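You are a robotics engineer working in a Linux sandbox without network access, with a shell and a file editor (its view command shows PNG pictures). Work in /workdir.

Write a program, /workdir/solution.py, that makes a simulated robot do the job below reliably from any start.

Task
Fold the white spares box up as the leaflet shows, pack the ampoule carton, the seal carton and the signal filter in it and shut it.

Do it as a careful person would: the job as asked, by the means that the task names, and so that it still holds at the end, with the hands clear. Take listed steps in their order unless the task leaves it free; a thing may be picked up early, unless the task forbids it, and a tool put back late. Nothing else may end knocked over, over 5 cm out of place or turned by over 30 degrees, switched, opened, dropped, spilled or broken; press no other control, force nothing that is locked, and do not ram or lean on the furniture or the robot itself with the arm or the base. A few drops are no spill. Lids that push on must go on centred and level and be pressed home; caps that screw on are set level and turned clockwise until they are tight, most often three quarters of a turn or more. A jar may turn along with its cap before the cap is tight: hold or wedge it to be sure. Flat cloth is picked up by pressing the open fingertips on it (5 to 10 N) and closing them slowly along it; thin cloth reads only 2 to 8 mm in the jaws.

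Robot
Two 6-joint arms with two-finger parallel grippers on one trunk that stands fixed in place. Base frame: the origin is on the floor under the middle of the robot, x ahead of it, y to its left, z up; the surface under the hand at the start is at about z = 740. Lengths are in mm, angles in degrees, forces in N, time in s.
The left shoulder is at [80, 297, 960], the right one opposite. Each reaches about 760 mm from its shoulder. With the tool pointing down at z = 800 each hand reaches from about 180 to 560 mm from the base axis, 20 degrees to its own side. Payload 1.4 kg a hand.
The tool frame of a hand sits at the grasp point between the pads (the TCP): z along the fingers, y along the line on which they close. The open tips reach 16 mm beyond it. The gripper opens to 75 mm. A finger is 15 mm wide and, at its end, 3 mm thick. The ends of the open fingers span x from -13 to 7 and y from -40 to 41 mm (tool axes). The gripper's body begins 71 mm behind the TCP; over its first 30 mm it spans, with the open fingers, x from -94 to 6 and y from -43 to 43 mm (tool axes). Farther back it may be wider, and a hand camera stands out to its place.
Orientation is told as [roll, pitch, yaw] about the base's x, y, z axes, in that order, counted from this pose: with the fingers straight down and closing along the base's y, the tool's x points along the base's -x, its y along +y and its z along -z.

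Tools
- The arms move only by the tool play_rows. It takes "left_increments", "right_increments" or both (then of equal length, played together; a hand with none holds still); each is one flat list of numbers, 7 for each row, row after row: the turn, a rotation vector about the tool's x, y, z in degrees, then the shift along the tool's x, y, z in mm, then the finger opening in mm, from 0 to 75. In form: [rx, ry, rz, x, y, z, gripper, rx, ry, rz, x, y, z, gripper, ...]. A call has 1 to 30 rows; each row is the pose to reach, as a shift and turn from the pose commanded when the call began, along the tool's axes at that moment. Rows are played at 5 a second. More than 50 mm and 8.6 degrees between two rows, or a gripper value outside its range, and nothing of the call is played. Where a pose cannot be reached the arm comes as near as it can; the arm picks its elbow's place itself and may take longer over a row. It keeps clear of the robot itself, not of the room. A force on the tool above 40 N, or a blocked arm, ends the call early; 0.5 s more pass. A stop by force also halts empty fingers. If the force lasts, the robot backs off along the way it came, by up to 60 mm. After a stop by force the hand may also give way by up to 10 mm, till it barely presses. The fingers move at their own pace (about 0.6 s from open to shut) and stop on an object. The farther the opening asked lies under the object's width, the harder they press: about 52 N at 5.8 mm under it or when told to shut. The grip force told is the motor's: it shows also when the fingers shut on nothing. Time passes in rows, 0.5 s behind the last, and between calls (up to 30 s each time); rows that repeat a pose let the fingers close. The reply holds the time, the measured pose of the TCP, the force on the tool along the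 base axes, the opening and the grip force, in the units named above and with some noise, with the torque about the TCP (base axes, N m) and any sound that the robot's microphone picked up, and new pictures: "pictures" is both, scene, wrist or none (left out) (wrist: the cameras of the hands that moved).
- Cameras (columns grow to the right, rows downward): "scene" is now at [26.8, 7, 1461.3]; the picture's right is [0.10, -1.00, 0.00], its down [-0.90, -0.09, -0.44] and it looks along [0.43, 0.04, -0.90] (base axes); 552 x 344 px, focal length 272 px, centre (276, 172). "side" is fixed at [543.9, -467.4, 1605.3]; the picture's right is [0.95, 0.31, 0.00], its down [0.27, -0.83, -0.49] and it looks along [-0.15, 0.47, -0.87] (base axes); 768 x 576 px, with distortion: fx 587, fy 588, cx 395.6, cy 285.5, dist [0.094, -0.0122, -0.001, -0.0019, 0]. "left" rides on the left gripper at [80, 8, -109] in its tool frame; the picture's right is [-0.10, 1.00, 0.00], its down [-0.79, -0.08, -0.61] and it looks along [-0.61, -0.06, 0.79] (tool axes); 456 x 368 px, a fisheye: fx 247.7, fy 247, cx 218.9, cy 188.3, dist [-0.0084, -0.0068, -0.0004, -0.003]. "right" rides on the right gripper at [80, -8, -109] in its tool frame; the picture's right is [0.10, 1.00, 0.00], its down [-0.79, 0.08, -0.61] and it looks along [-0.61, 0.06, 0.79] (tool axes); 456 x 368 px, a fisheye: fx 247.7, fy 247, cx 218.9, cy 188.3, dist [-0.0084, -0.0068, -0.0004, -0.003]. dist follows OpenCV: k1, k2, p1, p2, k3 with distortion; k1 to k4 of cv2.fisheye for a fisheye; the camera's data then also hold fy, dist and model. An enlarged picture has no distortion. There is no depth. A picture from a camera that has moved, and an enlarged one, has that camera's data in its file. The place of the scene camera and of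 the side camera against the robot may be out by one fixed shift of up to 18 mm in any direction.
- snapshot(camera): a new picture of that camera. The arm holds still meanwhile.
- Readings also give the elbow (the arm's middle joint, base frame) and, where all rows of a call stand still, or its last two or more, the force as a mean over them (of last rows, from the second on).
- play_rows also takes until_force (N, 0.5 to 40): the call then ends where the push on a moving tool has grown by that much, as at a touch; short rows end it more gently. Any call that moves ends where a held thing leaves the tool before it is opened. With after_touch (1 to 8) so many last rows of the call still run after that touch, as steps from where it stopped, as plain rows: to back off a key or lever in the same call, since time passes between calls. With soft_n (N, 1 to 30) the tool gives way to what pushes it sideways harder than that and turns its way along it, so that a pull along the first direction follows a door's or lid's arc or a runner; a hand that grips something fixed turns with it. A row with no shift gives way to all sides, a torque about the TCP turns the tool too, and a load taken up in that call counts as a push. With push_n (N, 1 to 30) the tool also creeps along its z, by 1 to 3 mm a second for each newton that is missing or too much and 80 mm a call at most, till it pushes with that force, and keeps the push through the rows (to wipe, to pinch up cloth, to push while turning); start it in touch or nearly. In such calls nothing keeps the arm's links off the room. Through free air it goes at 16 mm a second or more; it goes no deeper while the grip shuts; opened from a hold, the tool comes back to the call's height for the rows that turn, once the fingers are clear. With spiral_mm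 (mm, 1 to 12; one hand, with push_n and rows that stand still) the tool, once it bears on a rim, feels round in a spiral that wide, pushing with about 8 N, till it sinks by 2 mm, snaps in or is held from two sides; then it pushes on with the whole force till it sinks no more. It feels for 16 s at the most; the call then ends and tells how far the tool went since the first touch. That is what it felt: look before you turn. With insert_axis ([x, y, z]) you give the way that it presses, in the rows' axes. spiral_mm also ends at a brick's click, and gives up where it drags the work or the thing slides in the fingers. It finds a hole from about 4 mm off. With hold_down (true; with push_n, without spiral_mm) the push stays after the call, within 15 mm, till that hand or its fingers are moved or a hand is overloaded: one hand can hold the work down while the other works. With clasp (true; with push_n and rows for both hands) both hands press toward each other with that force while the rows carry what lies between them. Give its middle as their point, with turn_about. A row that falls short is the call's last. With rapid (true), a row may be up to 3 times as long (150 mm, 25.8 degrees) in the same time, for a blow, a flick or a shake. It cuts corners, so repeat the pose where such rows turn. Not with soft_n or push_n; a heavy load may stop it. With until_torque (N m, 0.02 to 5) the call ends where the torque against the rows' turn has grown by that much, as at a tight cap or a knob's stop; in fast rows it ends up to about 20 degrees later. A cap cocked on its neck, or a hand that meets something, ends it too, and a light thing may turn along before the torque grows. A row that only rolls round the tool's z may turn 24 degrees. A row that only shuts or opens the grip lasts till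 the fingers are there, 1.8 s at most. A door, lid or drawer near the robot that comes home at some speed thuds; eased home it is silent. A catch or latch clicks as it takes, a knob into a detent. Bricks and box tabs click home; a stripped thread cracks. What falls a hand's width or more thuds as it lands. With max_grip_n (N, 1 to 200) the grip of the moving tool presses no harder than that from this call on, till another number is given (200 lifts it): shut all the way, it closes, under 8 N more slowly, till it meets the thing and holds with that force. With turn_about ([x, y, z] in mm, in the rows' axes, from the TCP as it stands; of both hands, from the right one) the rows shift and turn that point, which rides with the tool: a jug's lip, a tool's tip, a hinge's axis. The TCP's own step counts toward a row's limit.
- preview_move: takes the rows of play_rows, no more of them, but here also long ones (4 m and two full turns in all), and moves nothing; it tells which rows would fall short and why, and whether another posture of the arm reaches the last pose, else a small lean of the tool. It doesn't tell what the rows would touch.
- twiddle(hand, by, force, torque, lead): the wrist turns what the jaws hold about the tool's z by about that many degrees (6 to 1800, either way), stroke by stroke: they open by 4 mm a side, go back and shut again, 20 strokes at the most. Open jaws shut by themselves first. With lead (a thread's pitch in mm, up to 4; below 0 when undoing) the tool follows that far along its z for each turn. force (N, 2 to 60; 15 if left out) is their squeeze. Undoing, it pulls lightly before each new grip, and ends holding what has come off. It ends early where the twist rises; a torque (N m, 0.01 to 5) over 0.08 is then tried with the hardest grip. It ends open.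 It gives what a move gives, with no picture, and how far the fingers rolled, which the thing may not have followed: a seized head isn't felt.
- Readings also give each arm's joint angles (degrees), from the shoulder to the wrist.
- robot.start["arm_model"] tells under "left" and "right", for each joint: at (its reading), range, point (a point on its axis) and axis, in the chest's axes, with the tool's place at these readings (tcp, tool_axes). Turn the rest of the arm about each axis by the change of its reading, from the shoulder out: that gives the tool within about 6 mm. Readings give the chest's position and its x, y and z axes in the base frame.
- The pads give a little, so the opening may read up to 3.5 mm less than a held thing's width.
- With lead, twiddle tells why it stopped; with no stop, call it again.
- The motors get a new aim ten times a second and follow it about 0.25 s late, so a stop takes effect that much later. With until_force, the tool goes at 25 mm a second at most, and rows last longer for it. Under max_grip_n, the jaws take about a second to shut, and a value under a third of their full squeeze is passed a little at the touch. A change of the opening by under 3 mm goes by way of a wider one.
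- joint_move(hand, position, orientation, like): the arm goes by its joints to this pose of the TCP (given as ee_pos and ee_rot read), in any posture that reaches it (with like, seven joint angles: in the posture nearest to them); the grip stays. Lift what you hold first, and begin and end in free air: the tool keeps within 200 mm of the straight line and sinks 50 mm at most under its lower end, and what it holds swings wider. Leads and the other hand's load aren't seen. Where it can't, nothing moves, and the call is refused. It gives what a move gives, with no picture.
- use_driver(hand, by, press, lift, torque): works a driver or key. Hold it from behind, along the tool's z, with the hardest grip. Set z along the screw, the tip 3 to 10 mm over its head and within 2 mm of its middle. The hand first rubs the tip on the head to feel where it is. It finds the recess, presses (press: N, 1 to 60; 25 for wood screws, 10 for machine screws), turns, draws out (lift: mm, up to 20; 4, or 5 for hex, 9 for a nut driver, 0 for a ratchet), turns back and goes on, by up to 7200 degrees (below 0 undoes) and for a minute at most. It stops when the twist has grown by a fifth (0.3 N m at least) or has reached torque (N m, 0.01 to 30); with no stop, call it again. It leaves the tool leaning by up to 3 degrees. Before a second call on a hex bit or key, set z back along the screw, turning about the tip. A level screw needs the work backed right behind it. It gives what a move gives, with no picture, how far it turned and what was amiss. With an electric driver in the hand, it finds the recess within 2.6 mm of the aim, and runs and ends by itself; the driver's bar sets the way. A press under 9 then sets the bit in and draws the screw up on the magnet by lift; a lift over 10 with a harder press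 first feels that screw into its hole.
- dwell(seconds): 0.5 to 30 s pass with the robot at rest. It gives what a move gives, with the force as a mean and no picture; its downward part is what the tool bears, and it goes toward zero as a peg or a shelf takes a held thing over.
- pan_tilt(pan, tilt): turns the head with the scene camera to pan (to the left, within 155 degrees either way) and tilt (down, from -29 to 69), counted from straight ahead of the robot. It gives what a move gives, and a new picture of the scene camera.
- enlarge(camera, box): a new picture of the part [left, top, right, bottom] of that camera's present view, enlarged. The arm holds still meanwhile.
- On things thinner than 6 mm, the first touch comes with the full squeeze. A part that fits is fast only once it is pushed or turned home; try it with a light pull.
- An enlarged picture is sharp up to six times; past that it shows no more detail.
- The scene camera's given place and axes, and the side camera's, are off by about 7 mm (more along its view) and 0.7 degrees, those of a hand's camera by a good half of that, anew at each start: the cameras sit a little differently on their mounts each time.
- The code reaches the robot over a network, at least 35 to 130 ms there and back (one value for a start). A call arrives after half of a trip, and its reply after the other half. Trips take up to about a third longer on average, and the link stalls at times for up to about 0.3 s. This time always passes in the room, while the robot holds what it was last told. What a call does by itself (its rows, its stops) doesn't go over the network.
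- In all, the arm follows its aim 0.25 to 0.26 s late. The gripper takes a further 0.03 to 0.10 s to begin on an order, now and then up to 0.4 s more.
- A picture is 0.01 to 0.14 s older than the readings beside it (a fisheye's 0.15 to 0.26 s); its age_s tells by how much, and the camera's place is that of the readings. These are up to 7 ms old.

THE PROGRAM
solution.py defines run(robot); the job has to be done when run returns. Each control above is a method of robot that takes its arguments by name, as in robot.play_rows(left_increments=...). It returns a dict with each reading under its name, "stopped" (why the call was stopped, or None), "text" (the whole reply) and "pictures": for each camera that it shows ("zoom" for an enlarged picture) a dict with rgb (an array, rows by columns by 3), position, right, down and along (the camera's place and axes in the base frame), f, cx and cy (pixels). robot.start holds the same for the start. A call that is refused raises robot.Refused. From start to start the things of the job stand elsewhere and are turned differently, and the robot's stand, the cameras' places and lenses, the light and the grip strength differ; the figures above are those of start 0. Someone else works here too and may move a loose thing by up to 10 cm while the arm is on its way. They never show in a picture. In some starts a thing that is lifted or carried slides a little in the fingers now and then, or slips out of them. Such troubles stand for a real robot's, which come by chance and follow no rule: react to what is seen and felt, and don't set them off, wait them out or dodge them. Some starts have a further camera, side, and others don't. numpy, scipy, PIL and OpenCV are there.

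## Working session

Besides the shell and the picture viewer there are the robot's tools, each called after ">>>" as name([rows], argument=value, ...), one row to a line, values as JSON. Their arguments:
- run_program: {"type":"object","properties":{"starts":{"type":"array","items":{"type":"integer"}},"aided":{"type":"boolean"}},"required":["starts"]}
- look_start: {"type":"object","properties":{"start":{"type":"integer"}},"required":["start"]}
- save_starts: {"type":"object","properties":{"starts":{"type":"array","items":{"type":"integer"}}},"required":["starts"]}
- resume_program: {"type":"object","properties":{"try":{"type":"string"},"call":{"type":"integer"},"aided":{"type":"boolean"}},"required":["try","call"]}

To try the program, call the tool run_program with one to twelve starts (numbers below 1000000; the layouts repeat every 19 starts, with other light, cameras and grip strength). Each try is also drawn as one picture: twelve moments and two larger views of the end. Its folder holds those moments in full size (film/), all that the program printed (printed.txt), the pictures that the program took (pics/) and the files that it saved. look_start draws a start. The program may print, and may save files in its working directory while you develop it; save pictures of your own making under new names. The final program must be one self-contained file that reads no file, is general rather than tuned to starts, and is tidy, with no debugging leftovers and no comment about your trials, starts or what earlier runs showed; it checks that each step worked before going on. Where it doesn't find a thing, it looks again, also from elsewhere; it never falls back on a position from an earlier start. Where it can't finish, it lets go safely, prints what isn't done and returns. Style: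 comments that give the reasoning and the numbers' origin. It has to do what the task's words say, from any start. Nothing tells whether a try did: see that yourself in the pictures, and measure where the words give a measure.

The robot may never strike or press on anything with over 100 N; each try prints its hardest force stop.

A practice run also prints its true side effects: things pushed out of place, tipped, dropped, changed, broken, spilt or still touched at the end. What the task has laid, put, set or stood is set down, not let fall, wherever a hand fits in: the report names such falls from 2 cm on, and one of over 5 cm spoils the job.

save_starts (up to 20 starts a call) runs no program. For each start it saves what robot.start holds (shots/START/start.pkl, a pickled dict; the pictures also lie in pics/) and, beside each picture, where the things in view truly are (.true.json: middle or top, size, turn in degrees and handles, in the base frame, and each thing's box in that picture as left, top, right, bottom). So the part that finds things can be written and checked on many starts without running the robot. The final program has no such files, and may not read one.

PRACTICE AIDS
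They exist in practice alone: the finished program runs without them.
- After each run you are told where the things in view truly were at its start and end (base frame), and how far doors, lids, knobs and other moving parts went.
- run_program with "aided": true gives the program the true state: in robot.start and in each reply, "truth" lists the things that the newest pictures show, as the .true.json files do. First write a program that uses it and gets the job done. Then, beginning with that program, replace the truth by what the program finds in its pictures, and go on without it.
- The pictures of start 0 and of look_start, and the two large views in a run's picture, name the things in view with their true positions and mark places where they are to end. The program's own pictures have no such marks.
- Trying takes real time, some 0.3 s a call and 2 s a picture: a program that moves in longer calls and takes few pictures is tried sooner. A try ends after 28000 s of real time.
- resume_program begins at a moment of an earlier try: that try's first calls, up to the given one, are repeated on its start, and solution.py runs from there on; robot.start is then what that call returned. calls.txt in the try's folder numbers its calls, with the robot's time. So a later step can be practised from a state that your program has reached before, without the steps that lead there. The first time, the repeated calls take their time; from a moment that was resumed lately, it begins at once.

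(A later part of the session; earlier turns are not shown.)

>>> run_program(starts=[135,173,174,157,158,159,160,161,162,168,171,192])

```text
start 135: the program ran to its end; ended at 1345 s after 674 calls; force stops 0; side effects: none; picture: runs/079_start135/film.png
truly, at the start (base frame, mm): white spares box middle [283.0, 10.0, 741.0], turned -16.0 degrees; ampoule carton middle [267.0, -284.0, 750.0], turned -22.0 degrees; white spares box inside top [284.0, 11.0, 743.0], turned -16.0 degrees; seal carton middle [488.0, -267.0, 750.0], turned 60.0 degrees; signal filter middle [237.0, 529.0, 750.0], turned -36.0 degrees; white spares box lid middle [339.0, 208.0, 741.0], turned to 0.0 degrees (shut 90.0, open 0.0); white spares box back wall middle [312.0, 111.0, 741.0], turned to -0.0 degrees (shut 90.0, open 0.0); white spares box right lid wing middle [451.0, 179.0, 741.0], turned to 0.0 degrees (shut 90.0, open 0.0); white spares box right back ear middle [433.0, 77.0, 741.0], turned to 0.0 degrees (shut 90.0, open 0.0); white spares box lid flap middle [366.0, 300.0, 741.0], turned to 0.0 degrees (shut 90.0, open 0.0); white spares box left lid wing middle [229.0, 243.0, 741.0], turned to 0.0 degrees (shut 90.0, open 0.0); white spares box left back ear middle [191.0, 145.0, 741.0], turned to 0.0 degrees (shut 90.0, open 0.0); white spares box wall top middle [247.0, -118.0, 741.0], turned to -0.0 degrees (shut 90.0, open 0.0); white spares box front wall middle [254.0, -92.0, 741.0], turned to -0.0 degrees (shut 90.0, open 0.0); white spares box inner wall middle [239.0, -144.0, 741.0], turned to -0.0 degrees (shut 90.0, open 0.0); white spares box right front ear middle [375.0, -128.0, 741.0], turned to -0.0 degrees (shut 90.0, open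 0.0)
truly, at the end (base frame, mm): white spares box middle [379.0, -57.0, 741.0], turned 2.0 degrees; ampoule carton middle [404.0, -83.0, 753.0], turned 2.0 degrees; white spares box inside top [379.0, -55.0, 743.0], turned 2.0 degrees; seal carton middle [401.0, -21.0, 753.0], turned 4.0 degrees; signal filter middle [322.0, -65.0, 753.0], turned 92.0 degrees; white spares box left front ear middle [310.0, -138.0, 766.0], turned to 89.6 degrees (shut 90.0, open 0.0); white spares box wall top middle [382.0, -135.0, 790.0], turned to 81.1 degrees (shut 90.0, open 0.0); white spares box front wall middle [382.0, -139.0, 766.0], turned to 89.5 degrees (shut 90.0, open 0.0); white spares box inner wall middle [382.0, -132.0, 767.0], turned to 98.0 degrees (shut 90.0, open 0.0); white spares box lid flap middle [382.0, -127.0, 765.0], turned to 85.9 degrees (shut 90.0, open 0.0)
truly, parts that move: white spares box lid turns from 90 (shut) to 0 (open) degrees: 0 at the start, -1 to 93.9 on the way, 93.9 at the end; white spares box back wall turns from 90 (shut) to 0 (open) degrees: -0 at the start, -1.8 to 91.3 on the way, 87.9 at the end; white spares box right lid wing turns from 90 (shut) to 0 (open) degrees: 0 at the start, -0.4 to 155.6 on the way, 92.8 at the end; white spares box right back ear turns from 90 (shut) to 0 (open) degrees: 0 at the start, -38.9 to 157.2 on the way, 92.8 at the end; white spares box lid flap turns from 90 (shut) to 0 (open) degrees: 0 at the start, -12.9 to 136.5 on the way, 85.9 at the end; white spares box left lid wing turns from 90 (shut) to 0 (open) degrees: 0 at the start, 0 to 153.5 on the way, 91.7 at the end; white spares box left back ear turns from 90 (shut) to 0 (open) degrees: 0 at the start, -28 to 159 on the way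, 92.9 at the end; white spares box wall top turns from 90 (shut) to 0 (open) degrees: -0 at the start, -0.3 to 98.4 on the way, 81.1 at the end
The box is folded, packed and shut.

start 173: the program ran to its end; ended at 1480 s after 728 calls; force stops 3, the hardest at 40 N; side effects: none; picture: runs/079_start173/film.png
truly, at the start (base frame, mm): white spares box middle [283.0, 9.0, 741.0], turned -16.0 degrees; ampoule carton middle [266.0, -285.0, 750.0], turned -22.0 degrees; white spares box inside top [284.0, 11.0, 743.0], turned -16.0 degrees; seal carton middle [488.0, -267.0, 750.0], turned 60.0 degrees; signal filter middle [237.0, 529.0, 750.0], turned -36.0 degrees; white spares box back wall middle [312.0, 111.0, 741.0], turned to -0.0 degrees (shut 90.0, open 0.0); white spares box lid middle [340.0, 208.0, 741.0], turned to 0.0 degrees (shut 90.0, open 0.0); white spares box right back ear middle [433.0, 76.0, 741.0], turned to 0.0 degrees (shut 90.0, open 0.0); white spares box left back ear middle [191.0, 145.0, 741.0], turned to 0.0 degrees (shut 90.0, open 0.0); white spares box wall top middle [247.0, -119.0, 741.0], turned to -0.0 degrees (shut 90.0, open 0.0); white spares box inner wall middle [239.0, -144.0, 741.0], turned to -0.0 degrees (shut 90.0, open 0.0); white spares box front wall middle [254.0, -92.0, 741.0], turned to -0.0 degrees (shut 90.0, open 0.0); white spares box right side middle [404.0, -25.0, 741.0], turned to 0.0 degrees (shut 90.0, open 0.0); white spares box right front ear middle [374.0, -128.0, 741.0], turned to -0.0 degrees (shut 90.0, open 0.0); white spares box left side middle [162.0, 44.0, 741.0], turned to 0.0 degrees (shut 90.0, open 0.0); white spares box right lid wing middle [451.0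, 179.0, 741.0], turned to 0.0 degrees (shut 90.0, open 0.0)
truly, at the end (base frame, mm): white spares box middle [362.0, -74.0, 741.0], turned 1.0 degrees; ampoule carton middle [384.0, -102.0, 753.0], turned 0.0 degrees; white spares box inside top [362.0, -72.0, 743.0], turned 1.0 degrees; seal carton middle [386.0, -40.0, 753.0], turned 1.0 degrees; signal filter middle [304.0, -77.0, 753.0], turned 90.0 degrees; white spares box left front ear middle [291.0, -153.0, 766.0], turned to 89.6 degrees (shut 90.0, open 0.0); white spares box wall top middle [363.0, -153.0, 790.0], turned to 80.0 degrees (shut 90.0, open 0.0); white spares box front wall middle [363.0, -156.0, 766.0], turned to 89.5 degrees (shut 90.0, open 0.0); white spares box inner wall middle [363.0, -149.0, 767.0], turned to 99.0 degrees (shut 90.0, open 0.0); white spares box lid flap middle [363.0, -144.0, 765.0], turned to 85.7 degrees (shut 90.0, open 0.0); white spares box right front ear middle [435.0, -152.0, 766.0], turned to 89.6 degrees (shut 90.0, open 0.0)
truly, parts that move: white spares box back wall turns from 90 (shut) to 0 (open) degrees: -0 at the start, -2.7 to 91.3 on the way, 87.8 at the end; white spares box lid turns from 90 (shut) to 0 (open) degrees: 0 at the start, -1.2 to 94.1 on the way, 94.1 at the end; white spares box right back ear turns from 90 (shut) to 0 (open) degrees: 0 at the start, -28.5 to 157.9 on the way, 91.9 at the end; white spares box left back ear turns from 90 (shut) to 0 (open) degrees: 0 at the start, -10.9 to 157.2 on the way, 91.7 at the end; white spares box wall top turns from 90 (shut) to 0 (open) degrees: -0 at the start, -0.3 to 98.1 on the way, 80 at the end; white spares box inner wall turns from 90 (shut) to 0 (open) degrees: -0 at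 the start, -0 to 108 on the way, 99 at the end; white spares box front wall turns from 90 (shut) to 0 (open) degrees: -0 at the start, -4.9 to 91 on the way, 89.5 at the end; white spares box right side turns from 90 (shut) to 0 (open) degrees: 0 at the start, 0 to 148.2 on the way, 89.6 at the end
The box is folded, packed and shut.

start 174: the program ran to its end; ended at 388 s after 297 calls; force stops 0; side effects: kit filter on the floor; picture: runs/079_start174/film.png
truly, at the start (base frame, mm): white spares box middle [276.0, 56.0, 741.0], turned 0.0 degrees; ampoule carton middle [282.0, -290.0, 750.0], turned 163.0 degrees; white spares box inside top [276.0, 58.0, 743.0], turned 0.0 degrees; seal carton middle [264.0, -193.0, 750.0], turned -138.0 degrees; signal filter middle [325.0, 508.0, 750.0], turned 18.0 degrees; white spares box right back ear middle [402.0, 161.0, 741.0], turned to 0.0 degrees (shut 90.0, open 0.0); white spares box back wall middle [276.0, 162.0, 741.0], turned to -0.0 degrees (shut 90.0, open 0.0); white spares box right lid wing middle [393.0, 265.0, 741.0], turned to 0.0 degrees (shut 90.0, open 0.0); white spares box lid middle [277.0, 262.0, 741.0], turned to 0.0 degrees (shut 90.0, open 0.0); white spares box right side middle [402.0, 55.0, 741.0], turned to 0.0 degrees (shut 90.0, open 0.0); white spares box inner wall middle [275.0, -104.0, 741.0], turned to -0.0 degrees (shut 90.0, open 0.0); white spares box wall top middle [275.0, -77.0, 741.0], turned to -0.0 degrees (shut 90.0, open 0.0); white spares box front wall middle [275.0, -50.0, 741.0], turned to -0.0 degrees (shut 90.0, open 0.0); white spares box lid flap middle [278.0, 358.0, 741.0], turned to 0.0 degrees (shut 90.0, open 0.0); leaflet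 middle [585.0, 157.0, 873.0], turned -83.0 degrees; white spares box left lid wing middle [162.0, 266.0, 741.0], turned to 0.0 degrees (shut 90.0, open 0.0)
truly, at the end (base frame, mm): white spares box middle [276.0, 56.0, 741.0], turned 0.0 degrees; ampoule carton middle [366.0, -379.0, 750.0], turned 89.0 degrees; white spares box inside top [276.0, 58.0, 743.0], turned 0.0 degrees; seal carton middle [284.0, -382.0, 750.0], turned 90.0 degrees; signal filter middle [373.0, -457.0, 15.0], turned 123.0 degrees; white spares box lid flap middle [277.0, 359.0, 741.0], turned to 0.0 degrees (shut 90.0, open 0.0); white spares box lid middle [277.0, 263.0, 742.0], turned to -0.0 degrees (shut 90.0, open 0.0); white spares box left lid wing middle [162.0, 266.0, 742.0], turned to -0.0 degrees (shut 90.0, open 0.0); white spares box right lid wing middle [392.0, 265.0, 742.0], turned to 0.0 degrees (shut 90.0, open 0.0); white spares box back wall middle [276.0, 162.0, 742.0], turned to 0.0 degrees (shut 90.0, open 0.0); white spares box left back ear middle [151.0, 162.0, 741.0], turned to 0.0 degrees (shut 90.0, open 0.0); white spares box right back ear middle [402.0, 161.0, 742.0], turned to 0.0 degrees (shut 90.0, open 0.0)
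truly, parts that move: white spares box right back ear turns from 90 (shut) to 0 (open) degrees: 0 at the start, 0 to 0 on the way, 0 at the end; white spares box back wall turns from 90 (shut) to 0 (open) degrees: -0 at the start, -0 to -0 on the way, 0 at the end; white spares box right lid wing turns from 90 (shut) to 0 (open) degrees: 0 at the start, 0 to 0 on the way, 0 at the end; white spares box lid turns from 90 (shut) to 0 (open) degrees: 0 at the start, 0 to 0 on the way, -0 at the end; white spares box right side turns from 90 (shut) to 0 (open) degrees: 0 at the start, 0 to 0 on the way, 0 at the end; white spares box inner wall turns from 90 (shut) to 0 (open) degrees: -0 at the start, -0 to -0 on the way, -0 at the end; white spares box wall top turns from 90 (shut) to 0 (open) degrees: -0 at the start, -0 to -0 on the way, -0 at the end; white spares box front wall turns from 90 (shut) to 0 (open) degrees: -0 at the start, -0 to -0 on the way, 0 at the end
Not done: finding things, the sides, the ears, the front wall, the back wall, the wings and the flap, packing, shutting (the signal filter could not be moved).

start 157: the program ran to its end; ended at 1404 s after 673 calls; force stops 0; side effects: none; picture: runs/079_start157/film.png
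truly, at the start (base frame, mm): white spares box middle [307.0, -70.0, 741.0], turned -6.0 degrees; ampoule carton middle [509.0, -298.0, 750.0], turned -23.0 degrees; white spares box inside top [307.0, -68.0, 743.0], turned -6.0 degrees; seal carton middle [403.0, -406.0, 750.0], turned 47.0 degrees; signal filter middle [267.0, 415.0, 750.0], turned -114.0 degrees; white spares box back wall middle [318.0, 35.0, 741.0], turned to -0.0 degrees (shut 90.0, open 0.0); white spares box left back ear middle [193.0, 48.0, 741.0], turned to 0.0 degrees (shut 90.0, open 0.0); white spares box lid middle [328.0, 135.0, 741.0], turned to 0.0 degrees (shut 90.0, open 0.0); white spares box left lid wing middle [214.0, 150.0, 741.0], turned to 0.0 degrees (shut 90.0, open 0.0); white spares box left side middle [182.0, -57.0, 741.0], turned to 0.0 degrees (shut 90.0, open 0.0); white spares box right back ear middle [442.0, 22.0, 741.0], turned to 0.0 degrees (shut 90.0, open 0.0); white spares box right lid wing middle [443.0, 126.0, 741.0], turned to 0.0 degrees (shut 90.0, open 0.0); white spares box lid flap middle [338.0, 231.0, 741.0], turned to 0.0 degrees (shut 90.0, open 0.0); white spares box right side middle [432.0, -83.0, 741.0], turned to 0.0 degrees (shut 90.0, open 0.0); white spares box front wall middle [295.0, -175.0, 741.0], turned to -0.0 degrees (shut 90.0, open 0.0); white spares box left front ear middle [170.0, -164.0, 741.0], turned to -0.0 degrees (shut 90.0, open 0.0)
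truly, at the end (base frame, mm): white spares box middle [357.0, -65.0, 741.0], turned 2.0 degrees; ampoule carton middle [378.0, -94.0, 753.0], turned 2.0 degrees; white spares box inside top [357.0, -63.0, 743.0], turned 2.0 degrees; seal carton middle [381.0, -31.0, 753.0], turned -178.0 degrees; signal filter middle [302.0, -66.0, 753.0], turned 92.0 degrees; white spares box left front ear middle [287.0, -145.0, 766.0], turned to 89.6 degrees (shut 90.0, open 0.0); white spares box wall top middle [360.0, -144.0, 790.0], turned to 80.1 degrees (shut 90.0, open 0.0); white spares box front wall middle [360.0, -147.0, 766.0], turned to 89.5 degrees (shut 90.0, open 0.0); white spares box inner wall middle [359.0, -140.0, 767.0], turned to 98.9 degrees (shut 90.0, open 0.0); white spares box lid flap middle [359.0, -135.0, 763.0], turned to 84.9 degrees (shut 90.0, open 0.0)
truly, parts that move: white spares box back wall turns from 90 (shut) to 0 (open) degrees: -0 at the start, -2.9 to 91.2 on the way, 87.5 at the end; white spares box left back ear turns from 90 (shut) to 0 (open) degrees: 0 at the start, -13 to 158.1 on the way, 89.4 at the end; white spares box lid turns from 90 (shut) to 0 (open) degrees: 0 at the start, -0.5 to 94.8 on the way, 94.8 at the end; white spares box left lid wing turns from 90 (shut) to 0 (open) degrees: 0 at the start, 0 to 155.8 on the way, 91.1 at the end; white spares box left side turns from 90 (shut) to 0 (open) degrees: 0 at the start, 0 to 142.1 on the way, 89.9 at the end; white spares box right back ear turns from 90 (shut) to 0 (open) degrees: 0 at the start, -30 to 157.4 on the way, 89.5 at the end; white spares box right lid wing turns from 90 (shut) to 0 (open) degrees: 0 at the start, 0 to 155.6 on the way, 92.7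 at the end; white spares box lid flap turns from 90 (shut) to 0 (open) degrees: 0 at the start, -17.5 to 127.5 on the way, 84.9 at the end
The box is folded, packed and shut.

start 158: the program ran to its end; ended at 1464 s after 735 calls; force stops 0; side effects: none; picture: runs/079_start158/film.png
truly, at the start (base frame, mm): white spares box middle [373.0, -38.0, 741.0], turned -3.0 degrees; ampoule carton middle [610.0, -187.0, 750.0], turned -157.0 degrees; white spares box inside top [373.0, -37.0, 743.0], turned -3.0 degrees; seal carton middle [504.0, -355.0, 750.0], turned 163.0 degrees; signal filter middle [425.0, 374.0, 750.0], turned 31.0 degrees; white spares box inner wall middle [366.0, -198.0, 741.0], turned to -0.0 degrees (shut 90.0, open 0.0); white spares box wall top middle [367.0, -171.0, 741.0], turned to -0.0 degrees (shut 90.0, open 0.0); white spares box back wall middle [378.0, 67.0, 741.0], turned to -0.0 degrees (shut 90.0, open 0.0); white spares box left back ear middle [253.0, 73.0, 741.0], turned to 0.0 degrees (shut 90.0, open 0.0); white spares box front wall middle [369.0, -144.0, 741.0], turned to -0.0 degrees (shut 90.0, open 0.0); white spares box left lid wing middle [267.0, 176.0, 741.0], turned to 0.0 degrees (shut 90.0, open 0.0); white spares box lid middle [383.0, 168.0, 741.0], turned to 0.0 degrees (shut 90.0, open 0.0); white spares box left front ear middle [243.0, -140.0, 741.0], turned to -0.0 degrees (shut 90.0, open 0.0); white spares box left side middle [248.0, -33.0, 741.0], turned to 0.0 degrees (shut 90.0, open 0.0); white spares box right front ear middle [494.0, -151.0, 741.0], turned to -0.0 degrees (shut 90.0, open 0.0); white spares box lid flap middle [387.0, 264.0, 741.0], turned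 to 0.0 degrees (shut 90.0, open 0.0)
truly, at the end (base frame, mm): white spares box middle [354.0, -67.0, 741.0], turned 1.0 degrees; ampoule carton middle [377.0, -95.0, 753.0], turned -179.0 degrees; white spares box inside top [354.0, -65.0, 743.0], turned 1.0 degrees; seal carton middle [376.0, -34.0, 753.0], turned -178.0 degrees; signal filter middle [294.0, -62.0, 753.0], turned -89.0 degrees; white spares box left front ear middle [283.0, -146.0, 765.0], turned to 89.6 degrees (shut 90.0, open 0.0); white spares box wall top middle [355.0, -145.0, 790.0], turned to 80.3 degrees (shut 90.0, open 0.0); white spares box front wall middle [355.0, -149.0, 766.0], turned to 89.5 degrees (shut 90.0, open 0.0); white spares box inner wall middle [355.0, -142.0, 767.0], turned to 98.7 degrees (shut 90.0, open 0.0); white spares box lid flap middle [355.0, -137.0, 766.0], turned to 85.8 degrees (shut 90.0, open 0.0)
truly, parts that move: white spares box inner wall turns from 90 (shut) to 0 (open) degrees: -0 at the start, -0 to 110 on the way, 98.7 at the end; white spares box wall top turns from 90 (shut) to 0 (open) degrees: -0 at the start, -0.3 to 98.4 on the way, 80.3 at the end; white spares box back wall turns from 90 (shut) to 0 (open) degrees: -0 at the start, -2.1 to 91.3 on the way, 87.5 at the end; white spares box left back ear turns from 90 (shut) to 0 (open) degrees: 0 at the start, -25 to 158.1 on the way, 89.4 at the end; white spares box front wall turns from 90 (shut) to 0 (open) degrees: -0 at the start, -5.6 to 90.7 on the way, 89.5 at the end; white spares box left lid wing turns from 90 (shut) to 0 (open) degrees: 0 at the start, 0 to 157.1 on the way, 91.2 at the end; white spares box lid turns from 90 (shut) to 0 (open) degrees: 0 at the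 start, -1.8 to 94 on the way, 94 at the end; white spares box left front ear turns from 90 (shut) to 0 (open) degrees: -0 at the start, -24.6 to 157.2 on the way, 89.6 at the end
The box is folded, packed and shut.

start 159: the program ran to its end; ended at 1460 s after 728 calls; force stops 0; side effects: none; picture: runs/079_start159/film.png
truly, at the start (base frame, mm): white spares box middle [303.0, 63.0, 741.0], turned 8.0 degrees; ampoule carton middle [378.0, -218.0, 750.0], turned -76.0 degrees; white spares box inside top [302.0, 65.0, 743.0], turned 8.0 degrees; seal carton middle [467.0, -191.0, 750.0], turned -87.0 degrees; signal filter middle [418.0, 437.0, 750.0], turned 7.0 degrees; white spares box right back ear middle [413.0, 185.0, 741.0], turned to 0.0 degrees (shut 90.0, open 0.0); white spares box back wall middle [288.0, 168.0, 741.0], turned to -0.0 degrees (shut 90.0, open 0.0); white spares box right lid wing middle [388.0, 287.0, 741.0], turned to 0.0 degrees (shut 90.0, open 0.0); white spares box lid middle [274.0, 268.0, 741.0], turned to 0.0 degrees (shut 90.0, open 0.0); white spares box right side middle [427.0, 81.0, 741.0], turned to 0.0 degrees (shut 90.0, open 0.0); white spares box left back ear middle [164.0, 150.0, 741.0], turned to 0.0 degrees (shut 90.0, open 0.0); white spares box lid flap middle [261.0, 363.0, 741.0], turned to 0.0 degrees (shut 90.0, open 0.0); white spares box left lid wing middle [160.0, 255.0, 741.0], turned to 0.0 degrees (shut 90.0, open 0.0); leaflet middle [636.0, 127.0, 873.0], turned -91.0 degrees; white spares box left side middle [178.0, 46.0, 741.0], turned to 0.0 degrees (shut 90.0, open 0.0); white spares box right front ear middle [442.0, -26.0, 741.0], turned to -0.0 degrees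 (shut 90.0, open 0.0)
truly, at the end (base frame, mm): white spares box middle [357.0, -58.0, 741.0], turned 1.0 degrees; ampoule carton middle [382.0, -85.0, 753.0], turned 1.0 degrees; white spares box inside top [357.0, -57.0, 743.0], turned 1.0 degrees; seal carton middle [378.0, -24.0, 753.0], turned 2.0 degrees; signal filter middle [301.0, -58.0, 753.0], turned -89.0 degrees; white spares box left front ear middle [286.0, -138.0, 766.0], turned to 89.6 degrees (shut 90.0, open 0.0); white spares box wall top middle [359.0, -137.0, 790.0], turned to 80.5 degrees (shut 90.0, open 0.0); white spares box front wall middle [359.0, -140.0, 766.0], turned to 89.5 degrees (shut 90.0, open 0.0); white spares box inner wall middle [358.0, -133.0, 767.0], turned to 98.5 degrees (shut 90.0, open 0.0); white spares box lid flap middle [358.0, -129.0, 766.0], turned to 85.8 degrees (shut 90.0, open 0.0); white spares box right front ear middle [431.0, -135.0, 766.0], turned to 89.6 degrees (shut 90.0, open 0.0)
truly, parts that move: white spares box right back ear turns from 90 (shut) to 0 (open) degrees: 0 at the start, -23.3 to 158.2 on the way, 89.7 at the end; white spares box back wall turns from 90 (shut) to 0 (open) degrees: -0 at the start, -2.3 to 91.1 on the way, 87.5 at the end; white spares box right lid wing turns from 90 (shut) to 0 (open) degrees: 0 at the start, 0 to 155.5 on the way, 92 at the end; white spares box lid turns from 90 (shut) to 0 (open) degrees: 0 at the start, -0.6 to 93.9 on the way, 93.9 at the end; white spares box right side turns from 90 (shut) to 0 (open) degrees: 0 at the start, 0 to 146.1 on the way, 89.5 at the end; white spares box left back ear turns from 90 (shut) to 0 (open) degrees: 0 at the start, -24.3 to 158.1 on the way,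 89.4 at the end; white spares box lid flap turns from 90 (shut) to 0 (open) degrees: 0 at the start, -17.2 to 126.5 on the way, 85.8 at the end; white spares box left lid wing turns from 90 (shut) to 0 (open) degrees: 0 at the start, 0 to 155.7 on the way, 90.8 at the end
The box is folded, packed and shut.

start 160: the program ran to its end; ended at 1563 s after 819 calls; force stops 1, the hardest at 40 N; side effects: none; picture: runs/079_start160/film.png
truly, at the start (base frame, mm): white spares box middle [378.0, -17.0, 741.0], turned 5.0 degrees; ampoule carton middle [439.0, -276.0, 750.0], turned -4.0 degrees; white spares box inside top [378.0, -15.0, 743.0], turned 5.0 degrees; seal carton middle [300.0, -391.0, 750.0], turned 84.0 degrees; signal filter middle [335.0, 390.0, 750.0], turned 109.0 degrees; white spares box inner wall middle [391.0, -176.0, 741.0], turned to -0.0 degrees (shut 90.0, open 0.0); white spares box back wall middle [369.0, 89.0, 741.0], turned to -0.0 degrees (shut 90.0, open 0.0); white spares box wall top middle [389.0, -149.0, 741.0], turned to -0.0 degrees (shut 90.0, open 0.0); white spares box front wall middle [387.0, -122.0, 741.0], turned to -0.0 degrees (shut 90.0, open 0.0); white spares box left back ear middle [244.0, 78.0, 741.0], turned to 0.0 degrees (shut 90.0, open 0.0); white spares box lid middle [360.0, 189.0, 741.0], turned to 0.0 degrees (shut 90.0, open 0.0); white spares box left front ear middle [262.0, -134.0, 741.0], turned to -0.0 degrees (shut 90.0, open 0.0); white spares box left lid wing middle [245.0, 182.0, 741.0], turned to 0.0 degrees (shut 90.0, open 0.0); white spares box left side middle [252.0, -27.0, 741.0], turned to 0.0 degrees (shut 90.0, open 0.0); white spares box lid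 flap middle [352.0, 285.0, 741.0], turned to 0.0 degrees (shut 90.0, open 0.0); white spares box right back ear middle [494.0, 99.0, 741.0], turned to 0.0 degrees (shut 90.0, open 0.0)
truly, at the end (base frame, mm): white spares box middle [359.0, -18.0, 741.0], turned 2.0 degrees; ampoule carton middle [385.0, -47.0, 753.0], turned 2.0 degrees; white spares box inside top [359.0, -17.0, 743.0], turned 2.0 degrees; seal carton middle [378.0, 16.0, 753.0], turned -178.0 degrees; signal filter middle [303.0, -21.0, 753.0], turned 92.0 degrees
truly, parts that move: white spares box inner wall turns from 90 (shut) to 0 (open) degrees: -0 at the start, -0.1 to 115 on the way, 98.9 at the end; white spares box back wall turns from 90 (shut) to 0 (open) degrees: -0 at the start, -0.4 to 91.3 on the way, 87.5 at the end; white spares box wall top turns from 90 (shut) to 0 (open) degrees: -0 at the start, -0.3 to 98.4 on the way, 80.1 at the end; white spares box front wall turns from 90 (shut) to 0 (open) degrees: -0 at the start, -6 to 90.6 on the way, 89.5 at the end; white spares box left back ear turns from 90 (shut) to 0 (open) degrees: 0 at the start, -28.2 to 158.1 on the way, 89.4 at the end; white spares box lid turns from 90 (shut) to 0 (open) degrees: 0 at the start, -1.6 to 94.4 on the way, 94.4 at the end; white spares box left front ear turns from 90 (shut) to 0 (open) degrees: -0 at the start, -27.8 to 156.8 on the way, 89.6 at the end; white spares box left lid wing turns from 90 (shut) to 0 (open) degrees: 0 at the start, -0.7 to 154.6 on the way, 92.1 at the end
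The box is folded, packed and shut.

start 161: the program ran to its end; ended at 1676 s after 808 calls; force stops 1, the hardest at 40 N; side effects: none; picture: runs/079_start161/film.png
truly, at the start (base frame, mm): white spares box middle [421.0, -63.0, 741.0], turned -18.0 degrees; ampoule carton middle [474.0, -328.0, 750.0], turned -164.0 degrees; white spares box inside top [422.0, -61.0, 743.0], turned -18.0 degrees; seal carton middle [460.0, -421.0, 750.0], turned 178.0 degrees; signal filter middle [467.0, 362.0, 750.0], turned 145.0 degrees; white spares box left front ear middle [269.0, -127.0, 741.0], turned to -0.0 degrees (shut 90.0, open 0.0); white spares box left back ear middle [334.0, 75.0, 741.0], turned to 0.0 degrees (shut 90.0, open 0.0); white spares box left side middle [301.0, -25.0, 741.0], turned to 0.0 degrees (shut 90.0, open 0.0); white spares box wall top middle [381.0, -190.0, 741.0], turned to -0.0 degrees (shut 90.0, open 0.0); white spares box inner wall middle [373.0, -216.0, 741.0], turned to -0.0 degrees (shut 90.0, open 0.0); white spares box front wall middle [389.0, -164.0, 741.0], turned to -0.0 degrees (shut 90.0, open 0.0); white spares box left lid wing middle [375.0, 171.0, 741.0], turned to 0.0 degrees (shut 90.0, open 0.0); white spares box back wall middle [453.0, 38.0, 741.0], turned to -0.0 degrees (shut 90.0, open 0.0); white spares box right front ear middle [508.0, -204.0, 741.0], turned to -0.0 degrees (shut 90.0, open 0.0); white spares box lid middle [484.0, 133.0, 741.0], turned to 0.0 degrees (shut 90.0, open 0.0); white spares box right side middle [541.0, -101.0, 741.0], turned to 0.0 degrees (shut 90.0, open 0.0)
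truly, at the end (base frame, mm): white spares box middle [369.0, -54.0, 741.0], turned 1.0 degrees; ampoule carton middle [389.0, -82.0, 753.0], turned -179.0 degrees; white spares box inside top [369.0, -52.0, 743.0], turned 1.0 degrees; seal carton middle [393.0, -20.0, 753.0], turned -178.0 degrees; signal filter middle [310.0, -48.0, 753.0], turned 91.0 degrees; white spares box left front ear middle [297.0, -133.0, 766.0], turned to 89.6 degrees (shut 90.0, open 0.0); white spares box wall top middle [370.0, -132.0, 790.0], turned to 80.6 degrees (shut 90.0, open 0.0); white spares box front wall middle [370.0, -136.0, 766.0], turned to 89.5 degrees (shut 90.0, open 0.0); white spares box inner wall middle [370.0, -128.0, 767.0], turned to 98.4 degrees (shut 90.0, open 0.0); white spares box lid flap middle [370.0, -124.0, 766.0], turned to 86.0 degrees (shut 90.0, open 0.0)
truly, parts that move: white spares box left front ear turns from 90 (shut) to 0 (open) degrees: -0 at the start, -33.6 to 158 on the way, 89.6 at the end; white spares box left back ear turns from 90 (shut) to 0 (open) degrees: 0 at the start, -34.1 to 158 on the way, 91.2 at the end; white spares box left side turns from 90 (shut) to 0 (open) degrees: 0 at the start, 0 to 149.6 on the way, 89.8 at the end; white spares box wall top turns from 90 (shut) to 0 (open) degrees: -0 at the start, -0.3 to 98.3 on the way, 80.6 at the end; white spares box inner wall turns from 90 (shut) to 0 (open) degrees: -0 at the start, -0 to 110.4 on the way, 98.4 at the end; white spares box front wall turns from 90 (shut) to 0 (open) degrees: -0 at the start, -4.5 to 90.8 on the way, 89.5 at the end; white spares box left lid wing turns from 90 (shut) to 0 (open) degrees: 0 at the start, 0 to 156.7 on the way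, 91.1 at the end; white spares box back wall turns from 90 (shut) to 0 (open) degrees: -0 at the start, -4.3 to 91.2 on the way, 87.7 at the end
The box is folded, packed and shut.

start 162: the program ran to its end; ended at 1439 s after 725 calls; force stops 2, the hardest at 40 N; side effects: none; picture: runs/079_start162/film.png
truly, at the start (base frame, mm): white spares box middle [428.0, -128.0, 741.0], turned -12.0 degrees; ampoule carton middle [343.0, -416.0, 750.0], turned -41.0 degrees; white spares box inside top [428.0, -127.0, 743.0], turned -12.0 degrees; seal carton middle [646.0, -366.0, 750.0], turned -137.0 degrees; signal filter middle [450.0, 271.0, 750.0], turned -106.0 degrees; white spares box inner wall middle [396.0, -285.0, 741.0], turned to -0.0 degrees (shut 90.0, open 0.0); white spares box wall top middle [401.0, -259.0, 741.0], turned to -0.0 degrees (shut 90.0, open 0.0); white spares box front wall middle [407.0, -232.0, 741.0], turned to -0.0 degrees (shut 90.0, open 0.0); white spares box left front ear middle [283.0, -208.0, 741.0], turned to -0.0 degrees (shut 90.0, open 0.0); white spares box left back ear middle [326.0, 0.0, 741.0], turned to 0.0 degrees (shut 90.0, open 0.0); white spares box right front ear middle [529.0, -259.0, 741.0], turned to -0.0 degrees (shut 90.0, open 0.0); white spares box left lid wing middle [357.0, 100.0, 741.0], turned to 0.0 degrees (shut 90.0, open 0.0); white spares box left side middle [305.0, -103.0, 741.0], turned to 0.0 degrees (shut 90.0, open 0.0); white spares box right side middle [551.0, -154.0, 741.0], turned to 0.0 degrees (shut 90.0, open 0.0); white spares box back wall middle [449.0, -25.0, 741.0], turned to -0.0 degrees (shut 90.0, open 0.0); white spares box lid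 middle [469.0, 74.0, 741.0], turned to 0.0 degrees (shut 90.0, open 0.0)
truly, at the end (base frame, mm): white spares box middle [374.0, -72.0, 741.0], turned 0.0 degrees; ampoule carton middle [397.0, -99.0, 753.0], turned 0.0 degrees; white spares box inside top [374.0, -70.0, 743.0], turned 0.0 degrees; seal carton middle [398.0, -38.0, 753.0], turned -180.0 degrees; signal filter middle [316.0, -67.0, 753.0], turned -91.0 degrees; white spares box left front ear middle [301.0, -150.0, 766.0], turned to 89.6 degrees (shut 90.0, open 0.0); white spares box wall top middle [373.0, -150.0, 790.0], turned to 80.6 degrees (shut 90.0, open 0.0); white spares box front wall middle [373.0, -154.0, 766.0], turned to 89.5 degrees (shut 90.0, open 0.0); white spares box inner wall middle [373.0, -147.0, 767.0], turned to 98.4 degrees (shut 90.0, open 0.0); white spares box lid flap middle [373.0, -142.0, 765.0], turned to 85.6 degrees (shut 90.0, open 0.0); white spares box right front ear middle [446.0, -151.0, 766.0], turned to 89.6 degrees (shut 90.0, open 0.0)
truly, parts that move: white spares box inner wall turns from 90 (shut) to 0 (open) degrees: -0 at the start, -0 to 110.2 on the way, 98.4 at the end; white spares box wall top turns from 90 (shut) to 0 (open) degrees: -0 at the start, -0 to 97.9 on the way, 80.6 at the end; white spares box front wall turns from 90 (shut) to 0 (open) degrees: -0 at the start, -6.8 to 90.9 on the way, 89.5 at the end; white spares box left front ear turns from 90 (shut) to 0 (open) degrees: -0 at the start, -26.9 to 157.1 on the way, 89.6 at the end; white spares box left back ear turns from 90 (shut) to 0 (open) degrees: 0 at the start, -27.3 to 158.1 on the way, 90.2 at the end; white spares box right front ear turns from 90 (shut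) to 0 (open) degrees: -0 at the start, -13.1 to 157.4 on the way, 89.6 at the end; white spares box left lid wing turns from 90 (shut) to 0 (open) degrees: 0 at the start, 0 to 157 on the way, 91.5 at the end; white spares box left side turns from 90 (shut) to 0 (open) degrees: 0 at the start, 0 to 147.4 on the way, 89.9 at the end
The box is folded, packed and shut.

start 168: the program ran to its end; ended at 1451 s after 768 calls; force stops 2, the hardest at 40 N; side effects: none; picture: runs/079_start168/film.png
truly, at the start (base frame, mm): white spares box middle [379.0, -60.0, 741.0], turned -2.0 degrees; ampoule carton middle [331.0, -437.0, 750.0], turned -107.0 degrees; white spares box inside top [379.0, -58.0, 743.0], turned -2.0 degrees; seal carton middle [614.0, -366.0, 750.0], turned -179.0 degrees; signal filter middle [469.0, 313.0, 750.0], turned 12.0 degrees; white spares box left back ear middle [257.0, 50.0, 741.0], turned to 0.0 degrees (shut 90.0, open 0.0); white spares box inner wall middle [374.0, -219.0, 741.0], turned to -0.0 degrees (shut 90.0, open 0.0); white spares box left side middle [253.0, -55.0, 741.0], turned to 0.0 degrees (shut 90.0, open 0.0); white spares box wall top middle [374.0, -193.0, 741.0], turned to -0.0 degrees (shut 90.0, open 0.0); white spares box back wall middle [383.0, 46.0, 741.0], turned to -0.0 degrees (shut 90.0, open 0.0); white spares box left lid wing middle [271.0, 154.0, 741.0], turned to 0.0 degrees (shut 90.0, open 0.0); white spares box front wall middle [375.0, -165.0, 741.0], turned to -0.0 degrees (shut 90.0, open 0.0); white spares box lid middle [386.0, 147.0, 741.0], turned to 0.0 degrees (shut 90.0, open 0.0); white spares box left front ear middle [250.0, -163.0, 741.0],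 turned to -0.0 degrees (shut 90.0, open 0.0); white spares box right front ear middle [501.0, -171.0, 741.0], turned to -0.0 degrees (shut 90.0, open 0.0); white spares box right back ear middle [508.0, 41.0, 741.0], turned to 0.0 degrees (shut 90.0, open 0.0)
truly, at the end (base frame, mm): white spares box middle [362.0, -78.0, 741.0], turned 2.0 degrees; ampoule carton middle [385.0, -105.0, 753.0], turned 4.0 degrees; white spares box inside top [362.0, -76.0, 743.0], turned 2.0 degrees; seal carton middle [382.0, -43.0, 753.0], turned -177.0 degrees; signal filter middle [305.0, -75.0, 753.0], turned -87.0 degrees; white spares box left front ear middle [292.0, -158.0, 766.0], turned to 89.6 degrees (shut 90.0, open 0.0); white spares box wall top middle [364.0, -156.0, 790.0], turned to 80.4 degrees (shut 90.0, open 0.0); white spares box front wall middle [365.0, -159.0, 766.0], turned to 89.5 degrees (shut 90.0, open 0.0); white spares box inner wall middle [364.0, -152.0, 767.0], turned to 98.6 degrees (shut 90.0, open 0.0); white spares box lid flap middle [364.0, -148.0, 765.0], turned to 85.8 degrees (shut 90.0, open 0.0)
truly, parts that move: white spares box left back ear turns from 90 (shut) to 0 (open) degrees: 0 at the start, -27.9 to 158.7 on the way, 92.6 at the end; white spares box inner wall turns from 90 (shut) to 0 (open) degrees: -0 at the start, -0 to 109.9 on the way, 98.6 at the end; white spares box left side turns from 90 (shut) to 0 (open) degrees: 0 at the start, 0 to 148.1 on the way, 89.7 at the end; white spares box wall top turns from 90 (shut) to 0 (open) degrees: -0 at the start, -0.3 to 98.5 on the way, 80.4 at the end; white spares box back wall turns from 90 (shut) to 0 (open) degrees: -0 at the start, -1.9 to 91.3 on the way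, 87.9 at the end; white spares box left lid wing turns from 90 (shut) to 0 (open) degrees: 0 at the start, -0.1 to 154.5 on the way, 92.2 at the end; white spares box front wall turns from 90 (shut) to 0 (open) degrees: -0 at the start, -6.9 to 90.6 on the way, 89.5 at the end; white spares box lid turns from 90 (shut) to 0 (open) degrees: 0 at the start, -0.5 to 94 on the way, 94 at the end
The box is folded, packed and shut.

start 171: the program ran to its end; ended at 1363 s after 670 calls; force stops 0; side effects: none; picture: runs/079_start171/film.png
truly, at the start (base frame, mm): white spares box middle [404.0, 127.0, 741.0], turned -171.0 degrees; ampoule carton middle [305.0, -240.0, 750.0], turned 169.0 degrees; white spares box inside top [404.0, 125.0, 743.0], turned -171.0 degrees; seal carton middle [448.0, -326.0, 750.0], turned 103.0 degrees; signal filter middle [331.0, 407.0, 750.0], turned -118.0 degrees; white spares box right lid wing middle [320.0, -97.0, 741.0], turned to 0.0 degrees (shut 90.0, open 0.0); white spares box right side middle [279.0, 108.0, 741.0], turned to 0.0 degrees (shut 90.0, open 0.0); white spares box right front ear middle [264.0, 214.0, 741.0], turned to -0.0 degrees (shut 90.0, open 0.0); white spares box right back ear middle [295.0, 4.0, 741.0], turned to 0.0 degrees (shut 90.0, open 0.0); white spares box lid middle [434.0, -77.0, 741.0], turned to 0.0 degrees (shut 90.0, open 0.0); white spares box front wall middle [388.0, 231.0, 741.0], turned to -0.0 degrees (shut 90.0, open 0.0); white spares box lid flap middle [448.0, -172.0, 741.0], turned to 0.0 degrees (shut 90.0, open 0.0); white spares box back wall middle [419.0, 22.0, 741.0], turned to -0.0 degrees (shut 90.0, open 0.0); white spares box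 wall top middle [384.0, 259.0, 741.0], turned to -0.0 degrees (shut 90.0, open 0.0); white spares box inner wall middle [380.0, 285.0, 741.0], turned to 0.0 degrees (shut 90.0, open 0.0); white spares box left lid wing middle [549.0, -63.0, 741.0], turned to 0.0 degrees (shut 90.0, open 0.0)
truly, at the end (base frame, mm): white spares box middle [364.0, 56.0, 741.0], turned 180.0 degrees; ampoule carton middle [387.0, 27.0, 753.0], turned 180.0 degrees; white spares box inside top [364.0, 55.0, 743.0], turned 180.0 degrees; seal carton middle [387.0, 88.0, 753.0], turned -179.0 degrees; signal filter middle [307.0, 53.0, 753.0], turned -90.0 degrees; white spares box right front ear middle [292.0, 135.0, 766.0], turned to 89.6 degrees (shut 90.0, open 0.0); white spares box wall top middle [364.0, 135.0, 790.0], turned to 80.1 degrees (shut 90.0, open 0.0); white spares box front wall middle [364.0, 138.0, 766.0], turned to 89.5 degrees (shut 90.0, open 0.0); white spares box inner wall middle [364.0, 131.0, 767.0], turned to 98.9 degrees (shut 90.0, open 0.0); white spares box lid flap middle [364.0, 127.0, 765.0], turned to 85.6 degrees (shut 90.0, open 0.0)
truly, parts that move: white spares box right lid wing turns from 90 (shut) to 0 (open) degrees: 0 at the start, 0 to 154.2 on the way, 91.5 at the end; white spares box right side turns from 90 (shut) to 0 (open) degrees: 0 at the start, 0 to 147 on the way, 89.9 at the end; white spares box right front ear turns from 90 (shut) to 0 (open) degrees: -0 at the start, -25.5 to 157.1 on the way, 89.6 at the end; white spares box right back ear turns from 90 (shut) to 0 (open) degrees: 0 at the start, -25.9 to 158.8 on the way, 89.4 at the end; white spares box lid turns from 90 (shut) to 0 (open) degrees: 0 at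 the start, -1 to 94.2 on the way, 94.1 at the end; white spares box front wall turns from 90 (shut) to 0 (open) degrees: -0 at the start, -6.1 to 90.6 on the way, 89.5 at the end; white spares box lid flap turns from 90 (shut) to 0 (open) degrees: 0 at the start, -13.7 to 123.9 on the way, 85.6 at the end; white spares box back wall turns from 90 (shut) to 0 (open) degrees: -0 at the start, -0.9 to 91.1 on the way, 87.5 at the end
The box is folded, packed and shut.

start 192: the program ran to its end; ended at 1488 s after 755 calls; force stops 3, the hardest at 40 N; side effects: none; picture: runs/079_start192/film.png
truly, at the start (base frame, mm): white spares box middle [283.0, 10.0, 741.0], turned -16.0 degrees; ampoule carton middle [267.0, -284.0, 750.0], turned -22.0 degrees; white spares box inside top [284.0, 11.0, 743.0], turned -16.0 degrees; seal carton middle [488.0, -267.0, 750.0], turned 60.0 degrees; signal filter middle [237.0, 529.0, 750.0], turned -36.0 degrees; white spares box back wall middle [312.0, 111.0, 741.0], turned to -0.0 degrees (shut 90.0, open 0.0); white spares box lid middle [339.0, 208.0, 741.0], turned to 0.0 degrees (shut 90.0, open 0.0); white spares box left back ear middle [191.0, 145.0, 741.0], turned to 0.0 degrees (shut 90.0, open 0.0); white spares box front wall middle [254.0, -92.0, 741.0], turned to -0.0 degrees (shut 90.0, open 0.0); white spares box wall top middle [247.0, -118.0, 741.0], turned to -0.0 degrees (shut 90.0, open 0.0); white spares box right back ear middle [433.0, 77.0, 741.0], turned to 0.0 degrees (shut 90.0, open 0.0); white spares box left lid wing middle [229.0, 243.0, 741.0], turned to 0.0 degrees (shut 90.0, open 0.0); white spares box inner wall middle [239.0, -144.0, 741.0], turned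 to -0.0 degrees (shut 90.0, open 0.0); white spares box left side middle [162.0, 44.0, 741.0], turned to 0.0 degrees (shut 90.0, open 0.0); white spares box right lid wing middle [451.0, 179.0, 741.0], turned to 0.0 degrees (shut 90.0, open 0.0); white spares box left front ear middle [133.0, -59.0, 741.0], turned to -0.0 degrees (shut 90.0, open 0.0)
truly, at the end (base frame, mm): white spares box middle [370.0, -74.0, 741.0], turned -1.0 degrees; ampoule carton middle [388.0, -102.0, 753.0], turned -1.0 degrees; white spares box inside top [370.0, -73.0, 743.0], turned -1.0 degrees; seal carton middle [391.0, -41.0, 753.0], turned -2.0 degrees; signal filter middle [312.0, -72.0, 753.0], turned 88.0 degrees; white spares box left front ear middle [296.0, -151.0, 766.0], turned to 89.6 degrees (shut 90.0, open 0.0); white spares box wall top middle [368.0, -153.0, 790.0], turned to 79.7 degrees (shut 90.0, open 0.0); white spares box front wall middle [368.0, -156.0, 766.0], turned to 89.5 degrees (shut 90.0, open 0.0); white spares box inner wall middle [368.0, -149.0, 767.0], turned to 99.3 degrees (shut 90.0, open 0.0); white spares box lid flap middle [368.0, -145.0, 766.0], turned to 86.2 degrees (shut 90.0, open 0.0); white spares box right front ear middle [440.0, -154.0, 766.0], turned to 89.6 degrees (shut 90.0, open 0.0)
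truly, parts that move: white spares box back wall turns from 90 (shut) to 0 (open) degrees: -0 at the start, -2.8 to 91.3 on the way, 87.8 at the end; white spares box lid turns from 90 (shut) to 0 (open) degrees: 0 at the start, -0.7 to 93.7 on the way, 93.6 at the end; white spares box left back ear turns from 90 (shut) to 0 (open) degrees: 0 at the start, -11.7 to 157.8 on the way, 92.4 at the end; white spares box front wall turns from 90 (shut) to 0 (open) degrees: -0 at the start, -6.7 to 91.7 on the way, 89.5 at the end; white spares box wall top turns from 90 (shut) to 0 (open) degrees: -0 at the start, -0.2 to 96.7 on the way, 79.7 at the end; white spares box right back ear turns from 90 (shut) to 0 (open) degrees: 0 at the start, -18.4 to 157.7 on the way, 92.4 at the end; white spares box left lid wing turns from 90 (shut) to 0 (open) degrees: 0 at the start, 0 to 155 on the way, 90.6 at the end; white spares box inner wall turns from 90 (shut) to 0 (open) degrees: -0 at the start, -0 to 109.6 on the way, 99.3 at the end
The box is folded, packed and shut.
```

```bash
cd /workdir; md5sum solution.py old/clean_079.py; awk '$2>95' runs/079_start174/calls.txt | awk '{printf "%s:%s:%s ", $1,$2,substr($4,1,4)} END {print ""}' | fold -w 200; ls runs/079_start174/pics | grep png | tr '\n' ' ' | fold -w 200
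```

```text
3b9ee72139cee23fad7f38c129888817  solution.py
3b9ee72139cee23fad7f38c129888817  old/clean_079.py
63:96.7:play 64:97.7:dwel 65:97.8:snap 66:101.1:play 67:102.1:dwel 68:102.2:snap 69:106.1:play 70:107.1:dwel 71:107.2:snap 72:110.7:play 73:111.7:dwel 74:111.8:snap 75:114.9:play 76:116.0:dwel 77:116.
0:snap 78:119.2:play 79:120.2:dwel 80:120.3:snap 81:123.8:play 82:124.8:dwel 83:124.9:snap 84:129.1:play 85:129.2:snap 86:129.6:enla 87:130.1:snap 88:130.2:enla 89:130.3:snap 90:130.4:enla 91:130.5:sn
ap 92:130.6:enla 93:134.0:play 94:135.1:dwel 95:135.1:snap 96:136.5:play 97:137.7:play 98:140.0:play 99:146.6:play 100:149.2:play 101:150.3:play 102:152.7:play 103:153.8:dwel 104:153.8:snap 105:158.0:
play 106:159.0:dwel 107:159.1:snap 108:160.5:play 109:161.7:play 110:164.0:play 111:170.2:play 112:171.4:play 113:173.6:play 114:174.6:dwel 115:174.7:snap 116:179.1:play 117:180.9:play 118:182.0:dwel 
119:182.1:snap 120:183.5:play 121:184.6:play 122:187.5:play 123:194.1:play 124:196.2:play 125:197.3:play 126:199.5:play 127:200.6:dwel 128:200.6:snap 129:204.4:play 130:207.8:play 131:208.9:dwel 132:2
08.9:snap 133:210.5:play 134:211.7:play 135:214.6:play 136:221.2:play 137:224.0:play 138:225.1:play 139:227.1:play 140:228.2:dwel 141:228.2:snap 142:229.4:play 143:231.2:play 144:234.6:play 145:234.6:
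enla 146:236.4:play 147:237.4:dwel 148:237.5:snap 149:239.4:play 150:239.4:snap 151:239.5:enla 152:239.6:enla 153:239.7:enla 154:241.5:play 155:242.6:dwel 156:242.6:snap 157:244.4:play 158:245.5:dwel 
159:245.5:snap 160:249.4:play 161:250.5:dwel 162:250.5:snap 163:251.7:play 164:253.5:play 165:256.9:play 166:256.9:snap 167:257.5:enla 168:258.2:enla 169:260.0:play 170:261.0:dwel 171:261.1:snap 172:2
63.0:play 173:263.0:snap 174:263.1:enla 175:263.2:enla 176:263.3:enla 177:265.1:play 178:266.1:dwel 179:266.2:snap 180:268.0:play 181:269.1:dwel 182:269.1:snap 183:273.0:play 184:274.1:dwel 185:274.1:
snap 186:275.4:play 187:277.2:play 188:280.6:play 189:280.6:snap 190:281.3:enla 191:282.0:enla 192:283.8:play 193:284.8:dwel 194:284.9:snap 195:286.7:play 196:286.8:snap 197:286.9:enla 198:287.0:enla 
199:287.1:enla 200:288.9:play 201:290.0:dwel 202:290.0:snap 203:291.8:play 204:292.9:dwel 205:292.9:snap 206:296.7:play 207:297.8:dwel 208:297.8:snap 209:299.0:play 210:300.8:play 211:304.2:play 212:3
04.3:snap 213:304.9:enla 214:305.6:enla 215:307.4:play 216:308.5:dwel 217:308.5:snap 218:310.4:play 219:310.4:snap 220:310.5:enla 221:310.6:enla 222:310.6:enla 223:312.5:play 224:313.5:dwel 225:313.6:
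snap 226:315.5:play 227:316.5:dwel 228:316.6:snap 229:320.7:play 230:321.8:dwel 231:321.8:snap 232:323.0:play 233:324.8:play 234:328.1:play 235:328.2:snap 236:328.8:enla 237:329.5:enla 238:331.3:play 
239:332.4:dwel 240:332.4:snap 241:334.3:play 242:334.4:snap 243:334.5:enla 244:334.6:enla 245:334.6:enla 246:336.5:play 247:337.5:dwel 248:337.6:snap 249:339.4:play 250:340.4:dwel 251:340.5:snap 252:3
44.3:play 253:345.6:dwel 254:345.6:snap 255:346.8:play 256:348.6:play 257:351.9:play 258:352.0:snap 259:352.7:enla 260:353.3:enla 261:355.1:play 262:356.2:dwel 263:356.2:snap 264:358.1:play 265:358.1:
snap 266:358.2:enla 267:358.3:enla 268:358.4:enla 269:360.2:play 270:361.2:dwel 271:361.3:snap 272:363.1:play 273:364.1:dwel 274:364.2:snap 275:367.9:play 276:369.0:dwel 277:369.1:snap 278:370.2:play 
279:372.0:play 280:375.4:play 281:375.4:snap 282:376.1:enla 283:376.7:enla 284:378.6:play 285:379.6:dwel 286:379.7:snap 287:381.5:play 288:381.6:snap 289:381.6:enla 290:381.8:enla 291:381.8:enla 292:3
83.7:play 293:384.7:dwel 294:384.8:snap 295:386.6:play 296:387.6:dwel 297:387.7:snap 
000_left.png 000_right.png 000_scene.png 000_side.png 008_scene.png 009_scene.png 013_left.png 016_left.png 020_left.png 024_left.png 027_left.png 031_left.png 035_left.png 039_left.png 042_left.png 0
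46_left.png 050_left.png 054_left.png 056_scene.png 057_zoom.png 061_right.png 065_right.png 068_right.png 072_right.png 076_right.png 079_right.png 083_right.png 087_right.png 090_right.png 094_right
.png 097_right.png 101_right.png 103_scene.png 104_zoom.png 105_scene.png 106_zoom.png 107_scene.png 108_zoom.png 109_scene.png 110_zoom.png 113_right.png 124_right.png 128_right.png 137_right.png 142
_left.png 152_left.png 157_right.png 167_right.png 172_zoom.png 175_right.png 177_scene.png 178_zoom.png 179_zoom.png 180_zoom.png 183_left.png 186_right.png 189_right.png 194_scene.png 195_zoom.png 1
96_zoom.png 199_right.png 201_scene.png 202_zoom.png 203_zoom.png 204_zoom.png 207_left.png 210_right.png 213_right.png 218_scene.png 219_zoom.png 220_zoom.png 223_right.png 225_scene.png 226_zoom.png
 227_zoom.png 228_zoom.png 231_left.png 234_right.png 237_right.png 242_scene.png 243_zoom.png 244_zoom.png 247_right.png 249_scene.png 250_zoom.png 251_zoom.png 252_zoom.png 255_left.png 258_right.pn
g 261_right.png 266_scene.png 267_zoom.png 268_zoom.png 271_right.png 273_scene.png 274_zoom.png 275_zoom.png 276_zoom.png 279_left.png 282_right.png 285_right.png 289_scene.png 290_zoom.png 291_zoom.
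png 294_right.png 296_scene.png 297_zoom.png 298_zoom.png 299_zoom.png 302_left.png 305_right.png 308_right.png 312_scene.png 313_zoom.png 314_zoom.png 317_right.png 319_scene.png 320_zoom.png 321_zoo
m.png 322_zoom.png 325_left.png 328_right.png 
```

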